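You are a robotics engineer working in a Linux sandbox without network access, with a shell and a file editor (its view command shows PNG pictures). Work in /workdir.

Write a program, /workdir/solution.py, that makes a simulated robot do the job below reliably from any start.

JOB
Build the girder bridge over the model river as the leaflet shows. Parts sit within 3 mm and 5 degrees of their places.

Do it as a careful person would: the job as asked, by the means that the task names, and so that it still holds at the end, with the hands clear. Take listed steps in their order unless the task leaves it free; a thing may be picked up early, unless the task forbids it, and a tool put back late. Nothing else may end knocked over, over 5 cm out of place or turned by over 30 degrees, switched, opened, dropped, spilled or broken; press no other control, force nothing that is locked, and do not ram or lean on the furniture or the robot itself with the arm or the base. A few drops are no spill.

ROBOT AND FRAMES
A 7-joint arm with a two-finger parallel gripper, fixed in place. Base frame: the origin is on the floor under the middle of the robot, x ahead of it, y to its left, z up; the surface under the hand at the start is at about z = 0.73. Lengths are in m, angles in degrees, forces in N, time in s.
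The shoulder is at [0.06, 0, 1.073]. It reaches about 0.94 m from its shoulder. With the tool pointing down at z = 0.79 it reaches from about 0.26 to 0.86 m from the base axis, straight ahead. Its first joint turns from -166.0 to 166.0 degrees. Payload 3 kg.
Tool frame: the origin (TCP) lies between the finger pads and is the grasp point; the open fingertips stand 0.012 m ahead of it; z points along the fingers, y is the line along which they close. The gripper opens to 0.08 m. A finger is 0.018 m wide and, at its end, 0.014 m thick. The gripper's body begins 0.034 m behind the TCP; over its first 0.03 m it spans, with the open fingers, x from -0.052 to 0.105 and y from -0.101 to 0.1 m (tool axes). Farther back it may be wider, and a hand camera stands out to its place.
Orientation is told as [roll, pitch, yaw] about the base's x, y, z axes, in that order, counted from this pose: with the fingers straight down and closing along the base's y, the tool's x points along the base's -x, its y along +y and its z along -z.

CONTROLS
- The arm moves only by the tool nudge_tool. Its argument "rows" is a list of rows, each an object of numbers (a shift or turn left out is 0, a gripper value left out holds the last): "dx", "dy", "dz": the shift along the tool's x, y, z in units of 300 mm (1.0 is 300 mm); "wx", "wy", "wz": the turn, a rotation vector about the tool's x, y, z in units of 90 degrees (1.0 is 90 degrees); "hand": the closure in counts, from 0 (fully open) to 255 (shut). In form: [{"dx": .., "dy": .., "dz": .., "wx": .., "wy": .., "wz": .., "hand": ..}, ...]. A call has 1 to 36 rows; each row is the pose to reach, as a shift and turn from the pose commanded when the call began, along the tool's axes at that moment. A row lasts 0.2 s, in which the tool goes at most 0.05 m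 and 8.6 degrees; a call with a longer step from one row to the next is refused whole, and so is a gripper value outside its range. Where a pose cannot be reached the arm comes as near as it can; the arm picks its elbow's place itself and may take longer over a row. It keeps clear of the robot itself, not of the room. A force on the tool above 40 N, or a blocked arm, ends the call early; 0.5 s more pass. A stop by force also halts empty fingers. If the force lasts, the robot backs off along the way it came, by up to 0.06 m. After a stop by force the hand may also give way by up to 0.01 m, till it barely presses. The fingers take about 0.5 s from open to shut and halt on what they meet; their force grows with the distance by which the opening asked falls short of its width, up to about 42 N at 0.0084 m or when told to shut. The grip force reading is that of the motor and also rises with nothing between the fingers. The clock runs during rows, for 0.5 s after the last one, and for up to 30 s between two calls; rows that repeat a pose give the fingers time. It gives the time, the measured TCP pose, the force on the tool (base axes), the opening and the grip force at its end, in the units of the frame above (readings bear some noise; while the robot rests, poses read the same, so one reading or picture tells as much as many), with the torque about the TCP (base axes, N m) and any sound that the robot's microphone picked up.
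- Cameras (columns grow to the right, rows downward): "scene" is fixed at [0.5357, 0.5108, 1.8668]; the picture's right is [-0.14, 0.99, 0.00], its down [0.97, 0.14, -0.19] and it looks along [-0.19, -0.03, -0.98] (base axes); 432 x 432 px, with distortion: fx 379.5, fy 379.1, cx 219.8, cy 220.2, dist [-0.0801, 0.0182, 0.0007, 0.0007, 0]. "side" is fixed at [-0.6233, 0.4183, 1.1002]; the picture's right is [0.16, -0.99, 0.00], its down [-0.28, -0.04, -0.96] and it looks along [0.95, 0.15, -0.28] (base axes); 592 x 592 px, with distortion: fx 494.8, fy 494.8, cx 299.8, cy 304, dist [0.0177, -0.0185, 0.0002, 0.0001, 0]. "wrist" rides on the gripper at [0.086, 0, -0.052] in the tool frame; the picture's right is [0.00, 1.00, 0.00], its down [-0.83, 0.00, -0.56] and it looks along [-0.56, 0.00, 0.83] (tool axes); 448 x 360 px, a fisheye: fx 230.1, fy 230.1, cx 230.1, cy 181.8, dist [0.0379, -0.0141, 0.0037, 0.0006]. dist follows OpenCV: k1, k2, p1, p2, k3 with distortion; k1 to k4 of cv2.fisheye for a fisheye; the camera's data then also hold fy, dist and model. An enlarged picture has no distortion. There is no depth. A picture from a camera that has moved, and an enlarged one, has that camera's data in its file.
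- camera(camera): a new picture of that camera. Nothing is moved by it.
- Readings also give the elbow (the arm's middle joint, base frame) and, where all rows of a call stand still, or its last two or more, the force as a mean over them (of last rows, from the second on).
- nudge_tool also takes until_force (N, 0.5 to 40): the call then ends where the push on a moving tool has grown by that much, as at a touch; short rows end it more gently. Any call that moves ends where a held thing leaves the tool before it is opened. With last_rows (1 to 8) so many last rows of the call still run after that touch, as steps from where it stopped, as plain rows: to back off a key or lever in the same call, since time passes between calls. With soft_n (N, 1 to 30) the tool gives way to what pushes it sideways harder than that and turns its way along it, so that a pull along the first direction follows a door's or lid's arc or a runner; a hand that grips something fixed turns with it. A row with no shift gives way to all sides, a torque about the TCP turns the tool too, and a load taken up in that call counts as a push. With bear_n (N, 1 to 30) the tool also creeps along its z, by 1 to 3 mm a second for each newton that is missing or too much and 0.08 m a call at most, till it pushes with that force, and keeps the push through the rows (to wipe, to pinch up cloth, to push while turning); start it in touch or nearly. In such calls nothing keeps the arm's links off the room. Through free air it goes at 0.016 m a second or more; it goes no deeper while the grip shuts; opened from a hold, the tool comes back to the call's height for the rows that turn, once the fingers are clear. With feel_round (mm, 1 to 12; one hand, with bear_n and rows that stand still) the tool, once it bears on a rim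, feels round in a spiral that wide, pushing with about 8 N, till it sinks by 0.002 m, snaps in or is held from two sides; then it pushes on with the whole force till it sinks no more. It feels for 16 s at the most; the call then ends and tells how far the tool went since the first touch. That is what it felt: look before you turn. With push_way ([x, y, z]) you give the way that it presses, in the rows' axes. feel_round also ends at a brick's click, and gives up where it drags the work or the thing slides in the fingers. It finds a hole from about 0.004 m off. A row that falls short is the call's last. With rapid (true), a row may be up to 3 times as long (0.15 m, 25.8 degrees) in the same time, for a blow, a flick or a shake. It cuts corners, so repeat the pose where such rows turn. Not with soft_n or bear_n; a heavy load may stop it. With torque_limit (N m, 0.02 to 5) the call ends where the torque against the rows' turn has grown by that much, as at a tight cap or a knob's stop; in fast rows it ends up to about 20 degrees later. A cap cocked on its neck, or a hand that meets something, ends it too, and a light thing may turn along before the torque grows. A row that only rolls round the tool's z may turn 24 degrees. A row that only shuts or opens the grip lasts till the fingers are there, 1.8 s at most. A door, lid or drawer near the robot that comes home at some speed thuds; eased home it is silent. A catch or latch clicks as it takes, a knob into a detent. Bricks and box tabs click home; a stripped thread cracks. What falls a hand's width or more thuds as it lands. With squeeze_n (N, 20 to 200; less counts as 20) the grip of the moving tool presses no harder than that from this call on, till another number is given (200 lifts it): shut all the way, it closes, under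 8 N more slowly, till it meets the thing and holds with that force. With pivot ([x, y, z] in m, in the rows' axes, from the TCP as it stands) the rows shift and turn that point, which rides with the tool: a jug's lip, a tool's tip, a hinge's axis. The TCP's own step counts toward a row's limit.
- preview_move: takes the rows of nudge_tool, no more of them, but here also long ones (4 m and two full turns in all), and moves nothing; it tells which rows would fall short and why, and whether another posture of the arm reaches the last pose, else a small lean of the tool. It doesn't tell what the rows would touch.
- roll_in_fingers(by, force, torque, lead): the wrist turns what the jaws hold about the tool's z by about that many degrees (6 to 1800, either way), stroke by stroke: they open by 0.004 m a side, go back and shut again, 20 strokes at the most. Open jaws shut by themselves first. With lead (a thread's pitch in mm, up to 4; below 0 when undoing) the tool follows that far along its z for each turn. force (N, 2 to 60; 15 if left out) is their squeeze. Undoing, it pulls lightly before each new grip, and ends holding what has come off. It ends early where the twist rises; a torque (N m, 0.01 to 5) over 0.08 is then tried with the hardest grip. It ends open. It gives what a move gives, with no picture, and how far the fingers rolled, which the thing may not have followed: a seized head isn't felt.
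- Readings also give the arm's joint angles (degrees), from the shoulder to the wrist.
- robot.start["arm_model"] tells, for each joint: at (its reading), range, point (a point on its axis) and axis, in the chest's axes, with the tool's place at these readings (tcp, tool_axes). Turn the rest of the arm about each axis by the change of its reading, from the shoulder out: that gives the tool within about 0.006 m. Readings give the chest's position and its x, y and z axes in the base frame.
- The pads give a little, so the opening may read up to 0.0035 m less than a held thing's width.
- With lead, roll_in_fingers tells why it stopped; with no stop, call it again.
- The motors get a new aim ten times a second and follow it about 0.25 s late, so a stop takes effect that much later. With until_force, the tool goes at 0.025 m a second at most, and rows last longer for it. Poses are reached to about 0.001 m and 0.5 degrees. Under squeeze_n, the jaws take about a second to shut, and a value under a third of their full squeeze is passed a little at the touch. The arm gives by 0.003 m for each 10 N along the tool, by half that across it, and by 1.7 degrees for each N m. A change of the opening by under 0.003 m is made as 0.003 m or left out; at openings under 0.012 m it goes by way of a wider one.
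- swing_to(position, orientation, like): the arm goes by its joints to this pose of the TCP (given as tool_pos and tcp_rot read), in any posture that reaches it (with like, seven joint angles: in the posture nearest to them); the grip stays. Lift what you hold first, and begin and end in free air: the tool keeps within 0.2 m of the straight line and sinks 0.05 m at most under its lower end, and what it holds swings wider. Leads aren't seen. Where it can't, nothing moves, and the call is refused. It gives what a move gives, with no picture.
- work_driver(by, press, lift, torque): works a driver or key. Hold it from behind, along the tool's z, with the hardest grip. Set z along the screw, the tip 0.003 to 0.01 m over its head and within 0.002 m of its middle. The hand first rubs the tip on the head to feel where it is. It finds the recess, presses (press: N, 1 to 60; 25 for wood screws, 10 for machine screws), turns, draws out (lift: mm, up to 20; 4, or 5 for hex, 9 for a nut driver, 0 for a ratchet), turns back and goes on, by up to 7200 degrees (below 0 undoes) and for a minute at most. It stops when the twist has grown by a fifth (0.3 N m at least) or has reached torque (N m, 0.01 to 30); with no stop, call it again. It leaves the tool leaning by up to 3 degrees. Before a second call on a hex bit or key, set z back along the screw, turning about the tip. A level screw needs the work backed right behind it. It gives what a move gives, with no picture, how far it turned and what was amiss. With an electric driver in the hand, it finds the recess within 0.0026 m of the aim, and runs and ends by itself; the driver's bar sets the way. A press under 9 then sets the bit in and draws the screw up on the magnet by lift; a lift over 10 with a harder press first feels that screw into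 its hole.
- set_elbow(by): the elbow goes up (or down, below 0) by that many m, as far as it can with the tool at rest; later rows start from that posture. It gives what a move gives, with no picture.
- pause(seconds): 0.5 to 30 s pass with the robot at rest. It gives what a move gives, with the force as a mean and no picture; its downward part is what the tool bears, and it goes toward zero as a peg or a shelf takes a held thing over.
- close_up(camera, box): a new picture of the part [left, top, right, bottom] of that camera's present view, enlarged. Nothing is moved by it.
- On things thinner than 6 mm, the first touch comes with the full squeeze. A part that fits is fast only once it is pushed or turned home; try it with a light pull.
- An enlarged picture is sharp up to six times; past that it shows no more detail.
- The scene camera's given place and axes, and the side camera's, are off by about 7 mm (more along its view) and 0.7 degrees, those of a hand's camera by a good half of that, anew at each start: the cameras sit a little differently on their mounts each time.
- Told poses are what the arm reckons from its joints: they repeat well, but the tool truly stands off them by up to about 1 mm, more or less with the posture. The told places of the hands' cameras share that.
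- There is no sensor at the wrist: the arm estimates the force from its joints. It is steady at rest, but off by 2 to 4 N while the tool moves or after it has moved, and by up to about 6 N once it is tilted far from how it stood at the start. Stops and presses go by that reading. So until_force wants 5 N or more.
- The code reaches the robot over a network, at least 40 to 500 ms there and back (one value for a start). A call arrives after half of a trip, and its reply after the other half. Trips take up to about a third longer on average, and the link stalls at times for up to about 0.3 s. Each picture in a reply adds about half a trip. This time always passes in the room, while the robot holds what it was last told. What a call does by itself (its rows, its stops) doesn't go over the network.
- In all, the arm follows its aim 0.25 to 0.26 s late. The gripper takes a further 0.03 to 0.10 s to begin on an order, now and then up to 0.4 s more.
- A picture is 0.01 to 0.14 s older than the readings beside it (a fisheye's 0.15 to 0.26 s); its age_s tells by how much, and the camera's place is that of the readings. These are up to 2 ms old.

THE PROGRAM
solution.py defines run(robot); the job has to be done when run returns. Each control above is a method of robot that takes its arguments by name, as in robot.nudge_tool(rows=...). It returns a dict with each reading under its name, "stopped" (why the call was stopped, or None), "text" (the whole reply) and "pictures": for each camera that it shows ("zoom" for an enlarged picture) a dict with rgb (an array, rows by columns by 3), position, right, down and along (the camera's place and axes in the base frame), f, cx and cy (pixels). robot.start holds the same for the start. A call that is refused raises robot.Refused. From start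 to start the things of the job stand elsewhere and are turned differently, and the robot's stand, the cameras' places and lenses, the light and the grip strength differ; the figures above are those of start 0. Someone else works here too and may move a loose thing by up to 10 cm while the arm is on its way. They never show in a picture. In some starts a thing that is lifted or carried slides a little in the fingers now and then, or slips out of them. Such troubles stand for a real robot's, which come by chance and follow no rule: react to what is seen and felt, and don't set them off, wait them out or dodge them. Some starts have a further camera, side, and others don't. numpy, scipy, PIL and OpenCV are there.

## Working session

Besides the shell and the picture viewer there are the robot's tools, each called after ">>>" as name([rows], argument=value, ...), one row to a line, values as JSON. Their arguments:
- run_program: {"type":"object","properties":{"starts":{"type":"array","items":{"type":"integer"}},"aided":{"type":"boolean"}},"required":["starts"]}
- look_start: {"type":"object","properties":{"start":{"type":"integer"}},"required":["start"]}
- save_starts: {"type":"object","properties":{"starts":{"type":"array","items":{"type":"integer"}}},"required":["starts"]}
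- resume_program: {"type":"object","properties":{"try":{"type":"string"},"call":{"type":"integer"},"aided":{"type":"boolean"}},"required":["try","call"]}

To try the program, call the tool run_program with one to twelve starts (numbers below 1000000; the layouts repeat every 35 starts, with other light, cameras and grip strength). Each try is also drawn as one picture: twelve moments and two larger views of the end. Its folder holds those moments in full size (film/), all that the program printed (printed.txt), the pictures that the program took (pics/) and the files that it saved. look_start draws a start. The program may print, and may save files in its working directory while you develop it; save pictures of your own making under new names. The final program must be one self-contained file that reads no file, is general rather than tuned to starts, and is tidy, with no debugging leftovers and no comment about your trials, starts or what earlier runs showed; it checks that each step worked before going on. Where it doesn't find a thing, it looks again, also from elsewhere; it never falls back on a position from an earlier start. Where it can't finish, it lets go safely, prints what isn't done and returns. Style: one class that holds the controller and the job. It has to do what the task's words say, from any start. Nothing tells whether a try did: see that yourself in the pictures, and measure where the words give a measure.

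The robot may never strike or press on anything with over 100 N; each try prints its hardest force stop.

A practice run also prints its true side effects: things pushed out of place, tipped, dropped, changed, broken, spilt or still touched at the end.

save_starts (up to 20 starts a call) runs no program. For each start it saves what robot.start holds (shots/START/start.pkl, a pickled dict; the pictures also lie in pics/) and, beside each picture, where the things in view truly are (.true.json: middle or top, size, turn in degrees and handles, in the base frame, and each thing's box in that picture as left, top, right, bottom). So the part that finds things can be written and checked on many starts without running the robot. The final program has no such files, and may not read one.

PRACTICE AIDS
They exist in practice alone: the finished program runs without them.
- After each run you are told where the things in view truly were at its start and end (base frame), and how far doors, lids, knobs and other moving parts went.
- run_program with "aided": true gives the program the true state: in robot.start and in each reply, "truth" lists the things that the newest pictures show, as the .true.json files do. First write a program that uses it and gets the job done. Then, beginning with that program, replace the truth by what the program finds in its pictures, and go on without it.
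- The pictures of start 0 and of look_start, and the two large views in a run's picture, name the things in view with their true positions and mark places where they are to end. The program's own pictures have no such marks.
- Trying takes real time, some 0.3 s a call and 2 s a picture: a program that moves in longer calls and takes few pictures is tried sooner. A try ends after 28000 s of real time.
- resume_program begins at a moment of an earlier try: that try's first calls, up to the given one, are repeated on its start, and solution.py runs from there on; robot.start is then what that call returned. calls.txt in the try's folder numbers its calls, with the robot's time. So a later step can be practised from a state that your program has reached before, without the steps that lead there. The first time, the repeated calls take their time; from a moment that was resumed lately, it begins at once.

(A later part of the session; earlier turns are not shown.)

>>> run_program(starts=[35,37,38,43,47,48,49,51,56,57,61,66], aided=true)

```text
start 35: the program ran to its end; ended at 13 s after 11 calls; force stops 0; side effects: none; picture: runs/008_start35/film.png
truly, at the start (base frame, m): river base middle [0.358, 0.445, 0.742], turned 37.0 degrees; stone pier middle [0.019, 0.767, 0.765], turned -54.0 degrees; pier cap middle [0.136, 0.681, 0.746], turned -162.0 degrees; plate girder middle [0.126, 0.832, 0.757], turned -40.0 degrees; cross beam middle [-0.055, 0.657, 0.748], turned -64.0 degrees; cross beam middle [0.06, 0.56, 0.748], turned -31.0 degrees; bridge railing middle [0.099, 0.8, 0.758], turned -40.0 degrees; stone pier middle [0.594, 0.088, 0.746], turned 146.0 degrees; pier cap middle [0.487, 0.171, 0.746], turned -44.0 degrees; plate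 girder middle [0.615, 0.345, 0.757], turned -44.0 degrees; cross beam middle [0.442, 0.215, 0.748], turned -44.0 degrees; cross beam middle [0.365, 0.215, 0.748], turned -60.0 degrees; bridge railing middle [0.586, 0.315, 0.758], turned -44.0 degrees; track deck middle [0.54, 0.268, 0.747], turned -44.0 degrees; bridge deck board middle [0.534, 0.262, 0.743], turned -44.0 degrees
truly, at the end (base frame, m): river base middle [0.358, 0.445, 0.742], turned 37.0 degrees; stone pier middle [0.019, 0.767, 0.765], turned -54.0 degrees; pier cap middle [0.136, 0.681, 0.746], turned -162.0 degrees; plate girder middle [0.126, 0.832, 0.757], turned -40.0 degrees; cross beam middle [-0.055, 0.657, 0.748], turned -64.0 degrees; cross beam middle [0.06, 0.56, 0.748], turned -31.0 degrees; bridge railing middle [0.099, 0.8, 0.758], turned -40.0 degrees; stone pier middle [0.594, 0.088, 0.746], turned 146.0 degrees; pier cap middle [0.487, 0.171, 0.746], turned -44.0 degrees; plate girder middle [0.615, 0.345, 0.757], turned -44.0 degrees; cross beam middle [0.442, 0.215, 0.748], turned -44.0 degrees; cross beam middle [0.365, 0.215, 0.748], turned -60.0 degrees; bridge railing middle [0.586, 0.315, 0.758], turned -44.0 degrees; track deck middle [0.54, 0.268, 0.747], turned -44.0 degrees; bridge deck board middle [0.534, 0.262, 0.743], turned -44.0 degrees; bridge leaflet middle [0.643, 0.626, 0.863], turned -33.0 degrees

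start 37: the program ran to its end; ended at 12 s after 11 calls; force stops 0; side effects: none; picture: runs/008_start37/film.png
truly, at the start (base frame, m): river base middle [0.496, 0.458, 0.742], turned 21.0 degrees; stone pier middle [0.174, 0.758, 0.763], turned -71.0 degrees; pier cap middle [0.082, 0.615, 0.738], turned 42.0 degrees; plate girder middle [0.368, 0.755, 0.757], turned -45.0 degrees; cross beam middle [0.298, 0.629, 0.748], turned -53.0 degrees; cross beam middle [0.194, 0.636, 0.748], turned 40.0 degrees; bridge railing middle [0.338, 0.726, 0.758], turned -45.0 degrees; stone pier middle [0.719, 0.069, 0.764], turned 7.0 degrees; pier cap middle [0.625, 0.121, 0.746], turned 166.0 degrees; plate girder middle [0.767, 0.342, 0.757], turned -39.0 degrees; cross beam middle [0.605, 0.197, 0.748], turned -39.0 degrees; cross beam middle [0.538, 0.213, 0.748], turned 134.0 degrees; bridge railing middle [0.74, 0.309, 0.758], turned -39.0 degrees; track deck middle [0.699, 0.259, 0.747], turned -39.0 degrees
truly, at the end (base frame, m): river base middle [0.496, 0.458, 0.742], turned 21.0 degrees; stone pier middle [0.174, 0.758, 0.763], turned -71.0 degrees; pier cap middle [0.082, 0.615, 0.738], turned 42.0 degrees; plate girder middle [0.368, 0.755, 0.757], turned -45.0 degrees; cross beam middle [0.298, 0.629, 0.748], turned -53.0 degrees; cross beam middle [0.194, 0.636, 0.748], turned 40.0 degrees; bridge railing middle [0.338, 0.726, 0.758], turned -45.0 degrees; stone pier middle [0.719, 0.069, 0.764], turned 7.0 degrees; pier cap middle [0.625, 0.121, 0.746], turned 166.0 degrees; plate girder middle [0.767, 0.342, 0.757], turned -39.0 degrees; cross beam middle [0.605, 0.197, 0.748], turned -39.0 degrees; cross beam middle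 [0.538, 0.213, 0.748], turned 134.0 degrees; bridge railing middle [0.74, 0.309, 0.758], turned -39.0 degrees; track deck middle [0.699, 0.259, 0.747], turned -39.0 degrees; bridge deck board middle [0.694, 0.252, 0.743], turned -39.0 degrees

start 38: the program ran to its end; ended at 13 s after 11 calls; force stops 0; side effects: none; picture: runs/008_start38/film.png
truly, at the start (base frame, m): river base middle [0.427, 0.447, 0.742], turned -103.0 degrees; stone pier middle [0.142, 0.646, 0.765], turned -140.0 degrees; pier cap middle [0.119, 0.512, 0.745], turned -109.0 degrees; plate girder middle [0.259, 0.764, 0.757], turned -44.0 degrees; cross beam middle [0.276, 0.621, 0.748], turned -142.0 degrees; cross beam middle [0.206, 0.565, 0.748], turned 6.0 degrees; bridge railing middle [0.23, 0.734, 0.758], turned -44.0 degrees; stone pier middle [0.785, 0.079, 0.757], turned 143.0 degrees; pier cap middle [0.553, 0.086, 0.746], turned -38.0 degrees; plate girder middle [0.728, 0.297, 0.757], turned -45.0 degrees; cross beam middle [0.599, 0.179, 0.748], turned 35.0 degrees; cross beam middle [0.476, 0.24, 0.736], turned 135.0 degrees; bridge railing middle [0.699, 0.267, 0.758], turned -45.0 degrees; track deck middle [0.653, 0.221, 0.747], turned -45.0 degrees
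truly, at the end (base frame, m): river base middle [0.427, 0.447, 0.742], turned -103.0 degrees; stone pier middle [0.142, 0.646, 0.765], turned -140.0 degrees; pier cap middle [0.119, 0.512, 0.745], turned -109.0 degrees; plate girder middle [0.259, 0.764, 0.757], turned -44.0 degrees; cross beam middle [0.276, 0.621, 0.748], turned -142.0 degrees; cross beam middle [0.206, 0.565, 0.748], turned 6.0 degrees; bridge railing middle [0.23, 0.734, 0.758], turned -44.0 degrees; stone pier middle [0.785, 0.079, 0.757], turned 143.0 degrees; pier cap middle [0.553, 0.086, 0.746], turned -38.0 degrees; plate girder middle [0.728, 0.297, 0.757], turned -45.0 degrees; cross beam middle [0.599, 0.179, 0.748], turned 35.0 degrees; cross beam middle [0.476, 0.24, 0.736], turned 135.0 degrees; bridge railing middle [0.699, 0.267, 0.758], turned -45.0 degrees; track deck middle [0.653, 0.221, 0.747], turned -45.0 degrees; bridge deck board middle [0.646, 0.215, 0.743], turned -45.0 degrees

start 43: the program ran to its end; ended at 12 s after 11 calls; force stops 0; side effects: none; picture: runs/008_start43/film.png
truly, at the start (base frame, m): river base middle [0.268, 0.432, 0.742], turned 29.0 degrees; stone pier middle [-0.016, 0.751, 0.765], turned -68.0 degrees; pier cap middle [0.004, 0.624, 0.746], turned -71.0 degrees; plate girder middle [0.144, 0.746, 0.757], turned -48.0 degrees; cross beam middle [0.136, 0.615, 0.748], turned 32.0 degrees; cross beam middle [0.097, 0.531, 0.747], turned -72.0 degrees; bridge railing middle [0.112, 0.718, 0.758], turned -48.0 degrees; stone pier middle [0.47, 0.109, 0.765], turned 133.0 degrees; pier cap middle [0.312, 0.196, 0.746], turned 141.0 degrees; plate girder middle [0.541, 0.339, 0.757], turned -33.0 degrees;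 cross beam middle [0.433, 0.141, 0.748], turned 142.0 degrees; cross beam middle [0.525, 0.419, 0.74], turned 67.0 degrees; bridge railing middle [0.518, 0.304, 0.758], turned -33.0 degrees; track deck middle [0.482, 0.249, 0.747], turned -33.0 degrees; bridge parts board middle [0.057, 0.668, 0.743], turned -48.0 degrees
truly, at the end (base frame, m): river base middle [0.268, 0.432, 0.742], turned 29.0 degrees; stone pier middle [-0.016, 0.751, 0.765], turned -68.0 degrees; pier cap middle [0.004, 0.624, 0.746], turned -71.0 degrees; plate girder middle [0.144, 0.746, 0.757], turned -48.0 degrees; cross beam middle [0.136, 0.615, 0.748], turned 32.0 degrees; cross beam middle [0.097, 0.531, 0.747], turned -72.0 degrees; bridge railing middle [0.112, 0.718, 0.758], turned -48.0 degrees; stone pier middle [0.47, 0.109, 0.765], turned 133.0 degrees; pier cap middle [0.312, 0.196, 0.746], turned 141.0 degrees; plate girder middle [0.541, 0.339, 0.757], turned -33.0 degrees; cross beam middle [0.433, 0.141, 0.748], turned 142.0 degrees; cross beam middle [0.525, 0.419, 0.74], turned 67.0 degrees; bridge railing middle [0.518, 0.304, 0.758], turned -33.0 degrees; track deck middle [0.482, 0.249, 0.747], turned -33.0 degrees; bridge deck board middle [0.477, 0.242, 0.743], turned -33.0 degrees

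start 47: the program ran to its end; ended at 11 s after 11 calls; force stops 0; side effects: none; picture: runs/008_start47/film.png
truly, at the start (base frame, m): river base middle [0.414, 0.363, 0.742], turned -120.0 degrees; stone pier middle [0.158, 0.632, 0.765], turned 99.0 degrees; pier cap middle [0.073, 0.569, 0.746], turned 66.0 degrees; plate girder middle [0.329, 0.653, 0.757], turned -49.0 degrees; cross beam middle [0.179, 0.525, 0.748], turned 134.0 degrees; cross beam middle [0.204, 0.429, 0.748], turned 130.0 degrees; bridge railing middle [0.298, 0.626, 0.758], turned -49.0 degrees; stone pier middle [0.647, 0.032, 0.765], turned -37.0 degrees; pier cap middle [0.592, 0.074, 0.746], turned -37.0 degrees; plate girder middle [0.699, 0.261, 0.757], turned -37.0 degrees; cross beam middle [0.523, 0.086, 0.748], turned -68.0 degrees; cross beam middle [0.485, 0.137, 0.748], turned 153.0 degrees; bridge railing middle [0.674, 0.228, 0.758], turned -37.0 degrees; track deck middle [0.634, 0.176, 0.747], turned -37.0 degrees; bridge deck board middle [0.629, 0.169, 0.743], turned -37.0 degrees
truly, at the end (base frame, m): river base middle [0.414, 0.363, 0.742], turned -120.0 degrees; stone pier middle [0.158, 0.632, 0.765], turned 99.0 degrees; pier cap middle [0.073, 0.569, 0.746], turned 66.0 degrees; plate girder middle [0.329, 0.653, 0.757], turned -49.0 degrees; cross beam middle [0.179, 0.525, 0.748], turned 134.0 degrees; cross beam middle [0.204, 0.429, 0.748], turned 130.0 degrees; bridge railing middle [0.298, 0.626, 0.758], turned -49.0 degrees; stone pier middle [0.647, 0.032, 0.765], turned -37.0 degrees; pier cap middle [0.592, 0.074, 0.746], turned -37.0 degrees; plate girder middle [0.699, 0.261, 0.757], turned -37.0 degrees;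 cross beam middle [0.523, 0.086, 0.748], turned -68.0 degrees; cross beam middle [0.485, 0.137, 0.748], turned 153.0 degrees; bridge railing middle [0.674, 0.228, 0.758], turned -37.0 degrees; track deck middle [0.634, 0.176, 0.747], turned -37.0 degrees; bridge deck board middle [0.629, 0.169, 0.743], turned -37.0 degrees

start 48: the program ran to its end; ended at 14 s after 11 calls; force stops 0; side effects: none; picture: runs/008_start48/film.png
truly, at the start (base frame, m): river base middle [0.53, 0.081, 0.742], turned -161.0 degrees; stone pier middle [0.443, 0.503, 0.764], turned 180.0 degrees; pier cap middle [0.46, 0.239, 0.746], turned 64.0 degrees; plate girder middle [0.675, 0.359, 0.757], turned -92.0 degrees; cross beam middle [0.494, 0.392, 0.748], turned 144.0 degrees; cross beam middle [0.574, 0.317, 0.748], turned -158.0 degrees; bridge railing middle [0.633, 0.361, 0.758], turned -92.0 degrees; stone pier middle [0.419, -0.384, 0.765], turned 151.0 degrees; pier cap middle [0.47, -0.295, 0.746], turned -97.0 degrees; plate girder middle [0.686, -0.293, 0.757], turned -97.0 degrees; cross beam middle [0.478, -0.232, 0.748], turned -97.0 degrees; cross beam middle [0.464, -0.144, 0.748], turned -13.0 degrees; bridge railing middle [0.645, -0.288, 0.758], turned -97.0 degrees; track deck middle [0.58, -0.279, 0.747], turned -97.0 degrees; bridge parts board middle [0.559, 0.364, 0.743], turned -92.0 degrees
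truly, at the end (base frame, m): river base middle [0.53, 0.081, 0.742], turned -161.0 degrees; stone pier middle [0.443, 0.503, 0.764], turned 180.0 degrees; pier cap middle [0.46, 0.239, 0.746], turned 64.0 degrees; plate girder middle [0.675, 0.359, 0.757], turned -92.0 degrees; cross beam middle [0.494, 0.392, 0.748], turned 144.0 degrees; cross beam middle [0.574, 0.317, 0.748], turned -158.0 degrees; bridge railing middle [0.633, 0.361, 0.758], turned -92.0 degrees; stone pier middle [0.419, -0.384, 0.765], turned 151.0 degrees; pier cap middle [0.47, -0.295, 0.746], turned -97.0 degrees; plate girder middle [0.686, -0.293, 0.757], turned -97.0 degrees; cross beam middle [0.478, -0.232, 0.748], turned -97.0 degrees; cross beam middle [0.464, -0.144, 0.748], turned -13.0 degrees; bridge railing middle [0.645, -0.288, 0.758], turned -97.0 degrees; track deck middle [0.58, -0.279, 0.747], turned -97.0 degrees; bridge deck board middle [0.571, -0.278, 0.743], turned -97.0 degrees

start 49: the program ran to its end; ended at 13 s after 11 calls; force stops 0; side effects: none; picture: runs/008_start49/film.png
truly, at the start (base frame, m): river base middle [0.445, 0.448, 0.742], turned 52.0 degrees; stone pier middle [0.104, 0.812, 0.765], turned 38.0 degrees; pier cap middle [0.056, 0.605, 0.746], turned -160.0 degrees; plate girder middle [0.243, 0.808, 0.757], turned -47.0 degrees; cross beam middle [0.02, 0.734, 0.748], turned -27.0 degrees; cross beam middle [0.236, 0.652, 0.748], turned -18.0 degrees; bridge railing middle [0.213, 0.779, 0.758], turned -47.0 degrees; stone pier middle [0.594, 0.095, 0.765], turned 25.0 degrees; pier cap middle [0.559, 0.165, 0.746], turned -53.0 degrees; plate girder middle [0.712, 0.318, 0.757], turned -53.0 degrees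; cross beam middle [0.482, 0.185, 0.748], turned 149.0 degrees; cross beam middle [0.485, 0.298, 0.748], turned -44.0 degrees; bridge railing middle [0.678, 0.292, 0.758], turned -53.0 degrees; track deck middle [0.697, 0.149, 0.743], turned -50.0 degrees; bridge parts board middle [0.159, 0.729, 0.743], turned -47.0 degrees
truly, at the end (base frame, m): river base middle [0.445, 0.448, 0.742], turned 52.0 degrees; stone pier middle [0.104, 0.812, 0.765], turned 38.0 degrees; pier cap middle [0.056, 0.605, 0.746], turned -160.0 degrees; plate girder middle [0.243, 0.808, 0.757], turned -47.0 degrees; cross beam middle [0.02, 0.734, 0.748], turned -27.0 degrees; cross beam middle [0.236, 0.652, 0.748], turned -18.0 degrees; bridge railing middle [0.213, 0.779, 0.758], turned -47.0 degrees; stone pier middle [0.594, 0.095, 0.765], turned 25.0 degrees; pier cap middle [0.559, 0.165, 0.746], turned -53.0 degrees; plate girder middle [0.712, 0.318, 0.757], turned -53.0 degrees; cross beam middle [0.482, 0.185, 0.748], turned 149.0 degrees; cross beam middle [0.485, 0.298, 0.748], turned -44.0 degrees; bridge railing middle [0.678, 0.292, 0.758], turned -53.0 degrees; track deck middle [0.697, 0.149, 0.743], turned -50.0 degrees; bridge deck board middle [0.62, 0.247, 0.743], turned -53.0 degrees

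start 51: the program ran to its end; ended at 16 s after 11 calls; force stops 0; side effects: none; picture: runs/008_start51/film.png
truly, at the start (base frame, m): river base middle [0.513, 0.018, 0.742], turned 161.0 degrees; stone pier middle [0.389, 0.501, 0.765], turned -42.0 degrees; pier cap middle [0.516, 0.241, 0.738], turned 86.0 degrees; plate girder middle [0.611, 0.405, 0.757], turned -96.0 degrees; cross beam middle [0.395, 0.394, 0.748], turned -96.0 degrees; cross beam middle [0.501, 0.454, 0.748], turned -80.0 degrees; bridge railing middle [0.57, 0.409, 0.758], turned -96.0 degrees; stone pier middle [0.335, -0.365, 0.761], turned 18.0 degrees; pier cap middle [0.423, -0.314, 0.746], turned -90.0 degrees; plate girder middle [0.638, -0.286, 0.757], turned -90.0 degrees; cross beam middle [0.424, -0.251, 0.748], turned -90.0 degrees; cross beam middle [0.424, -0.199, 0.748], turned -90.0 degrees; bridge railing middle [0.596, -0.286, 0.758], turned -90.0 degrees; track deck middle [0.531, -0.285, 0.747], turned -90.0 degrees; bridge deck board middle [0.522, -0.285, 0.743], turned -90.0 degrees; bridge leaflet middle [0.842, -0.028, 0.863], turned -92.0 degrees
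truly, at the end (base frame, m): river base middle [0.513, 0.018, 0.742], turned 161.0 degrees; stone pier middle [0.389, 0.501, 0.765], turned -42.0 degrees; pier cap middle [0.516, 0.241, 0.738], turned 86.0 degrees; plate girder middle [0.611, 0.405, 0.757], turned -96.0 degrees; cross beam middle [0.395, 0.394, 0.748], turned -96.0 degrees; cross beam middle [0.501, 0.454, 0.748], turned -80.0 degrees; bridge railing middle [0.57, 0.409, 0.758], turned -96.0 degrees; stone pier middle [0.335, -0.365, 0.761], turned 18.0 degrees; pier cap middle [0.423, -0.314, 0.746], turned -90.0 degrees; plate girder middle [0.638, -0.286, 0.757], turned -90.0 degrees; cross beam middle [0.424, -0.251, 0.748], turned -90.0 degrees; cross beam middle [0.424, -0.199, 0.748], turned -90.0 degrees; bridge railing middle [0.596, -0.286, 0.758], turned -90.0 degrees; track deck middle [0.531, -0.285, 0.747], turned -90.0 degrees; bridge deck board middle [0.522, -0.285, 0.743], turned -90.0 degrees

start 56: the program ran to its end; ended at 13 s after 11 calls; force stops 0; side effects: none; picture: runs/008_start56/film.png
truly, at the start (base frame, m): river base middle [0.427, 0.55, 0.742], turned -45.0 degrees; stone pier middle [-0.027, 0.76, 0.763], turned 86.0 degrees; pier cap middle [0.107, 0.771, 0.746], turned 60.0 degrees; plate girder middle [0.227, 0.817, 0.757], turned -44.0 degrees; cross beam middle [0.18, 0.611, 0.748], turned -11.0 degrees; cross beam middle [0.037, 0.651, 0.748], turned 119.0 degrees; bridge railing middle [0.198, 0.787, 0.758], turned -44.0 degrees; stone pier middle [0.641, 0.097, 0.746], turned 150.0 degrees; pier cap middle [0.517, 0.166, 0.746], turned -102.0 degrees; plate girder middle [0.664, 0.379, 0.757], turned -42.0 degrees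; cross beam middle [0.494, 0.244, 0.748], turned -42.0 degrees; cross beam middle [0.456, 0.279, 0.748], turned -42.0 degrees; bridge railing middle [0.635, 0.348, 0.758], turned -42.0 degrees; track deck middle [0.592, 0.3, 0.747], turned -42.0 degrees
truly, at the end (base frame, m): river base middle [0.427, 0.55, 0.742], turned -45.0 degrees; stone pier middle [-0.027, 0.76, 0.763], turned 86.0 degrees; pier cap middle [0.107, 0.771, 0.746], turned 60.0 degrees; plate girder middle [0.227, 0.817, 0.757], turned -44.0 degrees; cross beam middle [0.18, 0.611, 0.748], turned -11.0 degrees; cross beam middle [0.037, 0.651, 0.748], turned 119.0 degrees; bridge railing middle [0.198, 0.787, 0.758], turned -44.0 degrees; stone pier middle [0.641, 0.097, 0.746], turned 150.0 degrees; pier cap middle [0.517, 0.166, 0.746], turned -102.0 degrees; plate girder middle [0.664, 0.379, 0.757], turned -42.0 degrees; cross beam middle [0.494, 0.244, 0.748], turned -42.0 degrees; cross beam middle [0.456, 0.279, 0.748], turned -42.0 degrees; bridge railing middle [0.635, 0.348, 0.758], turned -42.0 degrees; track deck middle [0.592, 0.3, 0.747], turned -42.0 degrees; bridge deck board middle [0.585, 0.294, 0.743], turned -42.0 degrees

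start 57: the program ran to its end; ended at 13 s after 11 calls; force stops 0; side effects: none; picture: runs/008_start57/film.png
truly, at the start (base frame, m): river base middle [0.349, 0.495, 0.742], turned 46.0 degrees; stone pier middle [-0.022, 0.664, 0.764], turned 117.0 degrees; pier cap middle [0.246, 0.607, 0.746], turned -113.0 degrees; plate girder middle [0.264, 0.765, 0.757], turned -47.0 degrees; cross beam middle [0.093, 0.538, 0.746], turned 60.0 degrees; cross beam middle [0.086, 0.781, 0.747], turned -125.0 degrees; bridge railing middle [0.233, 0.737, 0.758], turned -47.0 degrees; stone pier middle [0.599, 0.084, 0.765], turned 114.0 degrees; pier cap middle [0.564, 0.156, 0.746], turned -48.0 degrees; plate girder middle [0.704, 0.321, 0.757], turned -48.0 degrees; cross beam middle [0.496, 0.174, 0.748], turned -57.0 degrees; cross beam middle [0.444, 0.221, 0.748], turned 108.0 degrees; bridge railing middle [0.673, 0.293, 0.758], turned -48.0 degrees; track deck middle [0.624, 0.249, 0.747], turned -48.0 degrees; bridge deck board middle [0.618, 0.243, 0.743], turned -48.0 degrees
truly, at the end (base frame, m): river base middle [0.349, 0.495, 0.742], turned 46.0 degrees; stone pier middle [-0.022, 0.664, 0.764], turned 117.0 degrees; pier cap middle [0.246, 0.607, 0.746], turned -113.0 degrees; plate girder middle [0.264, 0.765, 0.757], turned -47.0 degrees; cross beam middle [0.093, 0.538, 0.746], turned 60.0 degrees; cross beam middle [0.086, 0.781, 0.747], turned -125.0 degrees; bridge railing middle [0.233, 0.737, 0.758], turned -47.0 degrees; stone pier middle [0.599, 0.084, 0.765], turned 114.0 degrees; pier cap middle [0.564, 0.156, 0.746], turned -48.0 degrees; plate girder middle [0.704, 0.321, 0.757], turned -48.0 degrees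; cross beam middle [0.496, 0.174, 0.748], turned -57.0 degrees; cross beam middle [0.444, 0.221, 0.748], turned 108.0 degrees; bridge railing middle [0.673, 0.293, 0.758], turned -48.0 degrees; track deck middle [0.624, 0.249, 0.747], turned -48.0 degrees; bridge deck board middle [0.618, 0.243, 0.743], turned -48.0 degrees

start 61: the program ran to its end; ended at 11 s after 11 calls; force stops 0; side effects: none; picture: runs/008_start61/film.png
truly, at the start (base frame, m): river base middle [0.646, 0.052, 0.742], turned -18.0 degrees; stone pier middle [0.519, 0.416, 0.765], turned 142.0 degrees; pier cap middle [0.69, 0.346, 0.746], turned -176.0 degrees; plate girder middle [0.782, 0.339, 0.757], turned -90.0 degrees; cross beam middle [0.593, 0.312, 0.748], turned 63.0 degrees; cross beam middle [0.542, 0.243, 0.748], turned -69.0 degrees; bridge railing middle [0.74, 0.339, 0.758], turned -90.0 degrees; stone pier middle [0.546, -0.342, 0.765], turned 121.0 degrees; pier cap middle [0.549, -0.26, 0.746], turned -100.0 degrees; plate girder middle [0.764, -0.269, 0.757], turned -100.0 degrees; cross beam middle [0.523, -0.178, 0.748], turned 77.0 degrees; cross beam middle [0.515, -0.213, 0.748], turned 82.0 degrees; bridge railing middle [0.723, -0.262, 0.758], turned -100.0 degrees; track deck middle [0.659, -0.25, 0.747], turned -100.0 degrees; bridge deck board middle [0.65, -0.249, 0.743], turned -100.0 degrees
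truly, at the end (base frame, m): river base middle [0.646, 0.052, 0.742], turned -18.0 degrees; stone pier middle [0.519, 0.416, 0.765], turned 142.0 degrees; pier cap middle [0.69, 0.346, 0.746], turned -176.0 degrees; plate girder middle [0.782, 0.339, 0.757], turned -90.0 degrees; cross beam middle [0.593, 0.312, 0.748], turned 63.0 degrees; cross beam middle [0.542, 0.243, 0.748], turned -69.0 degrees; bridge railing middle [0.74, 0.339, 0.758], turned -90.0 degrees; stone pier middle [0.546, -0.342, 0.765], turned 121.0 degrees; pier cap middle [0.549, -0.26, 0.746], turned -100.0 degrees; plate girder middle [0.764, -0.269, 0.757], turned -100.0 degrees; cross beam middle [0.523, -0.178, 0.748], turned 77.0 degrees; cross beam middle [0.515, -0.213, 0.748], turned 82.0 degrees; bridge railing middle [0.723, -0.262, 0.758], turned -100.0 degrees; track deck middle [0.659, -0.25, 0.747], turned -100.0 degrees; bridge deck board middle [0.65, -0.249, 0.743], turned -100.0 degrees

start 66: the program ran to its end; ended at 13 s after 11 calls; force stops 0; side effects: none; picture: runs/008_start66/film.png
truly, at the start (base frame, m): river base middle [0.466, 0.444, 0.742], turned -43.0 degrees; stone pier middle [0.145, 0.569, 0.765], turned 18.0 degrees; pier cap middle [0.281, 0.574, 0.746], turned 83.0 degrees; plate girder middle [0.3, 0.753, 0.757], turned -41.0 degrees; cross beam middle [0.208, 0.489, 0.748], turned -27.0 degrees; cross beam middle [0.14, 0.786, 0.736], turned 132.0 degrees; bridge railing middle [0.273, 0.721, 0.758], turned -41.0 degrees; stone pier middle [0.653, 0.036, 0.765], turned 57.0 degrees; pier cap middle [0.593, 0.11, 0.746], turned -47.0 degrees; plate girder middle [0.73, 0.277, 0.757], turned -47.0 degrees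; cross beam middle [0.493, 0.147, 0.748], turned 39.0 degrees; cross beam middle [0.513, 0.222, 0.748], turned -162.0 degrees; bridge railing middle [0.7, 0.249, 0.758], turned -47.0 degrees; track deck middle [0.652, 0.204, 0.747], turned -47.0 degrees; bridge deck board middle [0.645, 0.198, 0.743], turned -47.0 degrees
truly, at the end (base frame, m): river base middle [0.466, 0.444, 0.742], turned -43.0 degrees; stone pier middle [0.145, 0.569, 0.765], turned 18.0 degrees; pier cap middle [0.281, 0.574, 0.746], turned 83.0 degrees; plate girder middle [0.3, 0.753, 0.757], turned -41.0 degrees; cross beam middle [0.208, 0.489, 0.748], turned -27.0 degrees; cross beam middle [0.14, 0.786, 0.736], turned 132.0 degrees; bridge railing middle [0.273, 0.721, 0.758], turned -41.0 degrees; stone pier middle [0.653, 0.036, 0.765], turned 57.0 degrees; pier cap middle [0.593, 0.11, 0.746], turned -47.0 degrees; plate girder middle [0.73, 0.277, 0.757], turned -47.0 degrees; cross beam middle [0.493, 0.147, 0.748], turned 39.0 degrees; cross beam middle [0.513, 0.222, 0.748], turned -162.0 degrees; bridge railing middle [0.7, 0.249, 0.758], turned -47.0 degrees; track deck middle [0.652, 0.204, 0.747], turned -47.0 degrees; bridge deck board middle [0.645, 0.198, 0.743], turned -47.0 degrees
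```

```bash
cd /workdir; ls; ls dev tmp runs; cat dev/explib.py
```

```text
dev
pics
runs
shots
solution.py
start0
tmp
dev:
explib.py
m.py
meas.py
ms.py
truth.py

runs:
003_start1
004_start1
005_start1
006_start1
007_start3
008_start35
008_start37
008_start38
008_start43
008_start47
008_start48
008_start49
008_start51
008_start56
008_start57
008_start61
008_start66

tmp:
a.png
b.png
cal.py
cal1.pkl
m.py
m_scene0.png
m_scene1.png
m_scene2.png
mont.py
r1.py
r2.py
room.py
truth.py
import numpy as np, pickle, time, os
from scipy.spatial.transform import Rotation as Rot
R0=np.diag([-1.,1.,-1.])
def ori(yaw,pitch=0,roll=0): return Rot.from_euler('xyz',[roll,pitch,yaw],degrees=True).as_matrix()@R0
class Arm:
    def __init__(s,robot):
        s.r=robot; s.take(robot.start); s.shots=[]; s.cp=s.p.copy(); s.cR=s.R.copy()
    def take(s,r):
        s.last=r; s.p=np.array(r['tool_pos']); s.R=Rot.from_euler('xyz',r['tcp_rot'],degrees=True).as_matrix()@R0
        return r
    def move(s,p,R,hand=None,step=0.04,turn=8,hold=0,**kw):
        p=np.array(p,float)
        while True:
            d=s.cR.T@(p-s.cp); w=Rot.from_matrix(s.cR.T@R).as_rotvec(degrees=True)
            n=max(1,int(np.ceil(max(np.linalg.norm(d)/step,np.linalg.norm(w)/turn))))
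            m=min(n,36-hold); rows=[]
            for k in list(range(1,m+1))+[m]*hold:
                a=d*k/n/0.3; b=w*k/n/90
                row=dict(dx=a[0],dy=a[1],dz=a[2],wx=b[0],wy=b[1],wz=b[2])
                if hand is not None: row['hand']=hand
                rows.append({k:float(v) for k,v in row.items()})
            t=time.time(); r=s.take(s.r.nudge_tool(rows=rows,**kw)); s.dt=time.time()-t
            s.cp=s.cp+s.cR@d*m/n; s.cR=s.cR@Rot.from_rotvec(w*m/n,degrees=True).as_matrix()
            if r['stopped']: s.cp=s.p.copy(); s.cR=s.R.copy(); print('STOP',r['stopped']); return r
            if m==n: return r
    def swing(s,p,R,like=None):
        e=Rot.from_matrix(R@R0).as_euler('xyz',degrees=True)
        kw={} if like is None else dict(like=like)
        r=s.take(s.r.swing_to(position=[float(v) for v in p],orientation=[float(v) for v in e],**kw)); s.cp=np.array(p,float); s.cR=R.copy(); return r
    def keep(s,pic,tag):
        s.shots.append(dict(tag=tag,pic=pic,p=s.p.copy(),R=s.R.copy(),width=s.last['width'],q=s.last['joint angles']))
    def wrist(s,tag=''):
        r=s.r.camera(camera='wrist'); s.wp=r['pictures']['wrist']; s.keep(s.wp,tag); return s.wp
    def px(s,X):
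        c=s.wp; M=np.array([c['right'],c['down'],c['along']]); v=M@(np.array(X)-c['position'])
        rr=np.hypot(v[0],v[1]); th=np.arctan2(rr,v[2]); k=c['dist']; td=th*(1+k[0]*th**2+k[1]*th**4+k[2]*th**6+k[3]*th**8)
        return np.array([c['cx']+c['f']*td*v[0]/rr,c['cy']+c['fy']*td*v[1]/rr])
    def zoom(s,box,tag='',cam='wrist'):
        r=s.r.close_up(camera=cam,box=[int(v) for v in box]); s.keep(r['pictures']['zoom'],tag); return r
    def zoom_at(s,X,half,tag=''):
        u=s.px(X); return s.zoom([max(0,u[0]-half),max(0,u[1]-half*.8),min(448,u[0]+half),min(360,u[1]+half*.8)],tag)
    def look_at(s,X,yaw,dist,pitch=0):
        R=Rot.from_euler('z',yaw,degrees=True).as_matrix()@ori(0,pitch)
        cam=np.array([.086,0,-.052]); al=np.array([-.5610,0,.8278])
        p=np.array(X)-R@(cam+al*dist); return p,R
    def save(s): pickle.dump(s.shots,open('shots.pkl','wb'))
    def side(s,X,half,tag,cam='side'):
        c=s.r.start['pictures'][cam]; M=np.array([c['right'],c['down'],c['along']]); v=M@(np.array(X)-c['position'])
        u=np.array([c['cx'],c['cy']])+c['f']*v[:2]/v[2]; h=half*c['f']/v[2]
        n=c['rgb'].shape[0]
        return s.zoom([max(0,u[0]-h),max(0,u[1]-h),min(n,u[0]+h),min(n,u[1]+h)],tag,cam)
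    def info(s,tag):
        r=s.last; print(tag,r['t'],r['tool_pos'],r['tcp_rot'],'F',r['wrist_force'],'w',r['width'],r['finger_force'],r['stopped'],'err',((s.p-s.cp)*1000).round(1),Rot.from_matrix(s.R@s.cR.T).as_rotvec(degrees=True).round(2))
```

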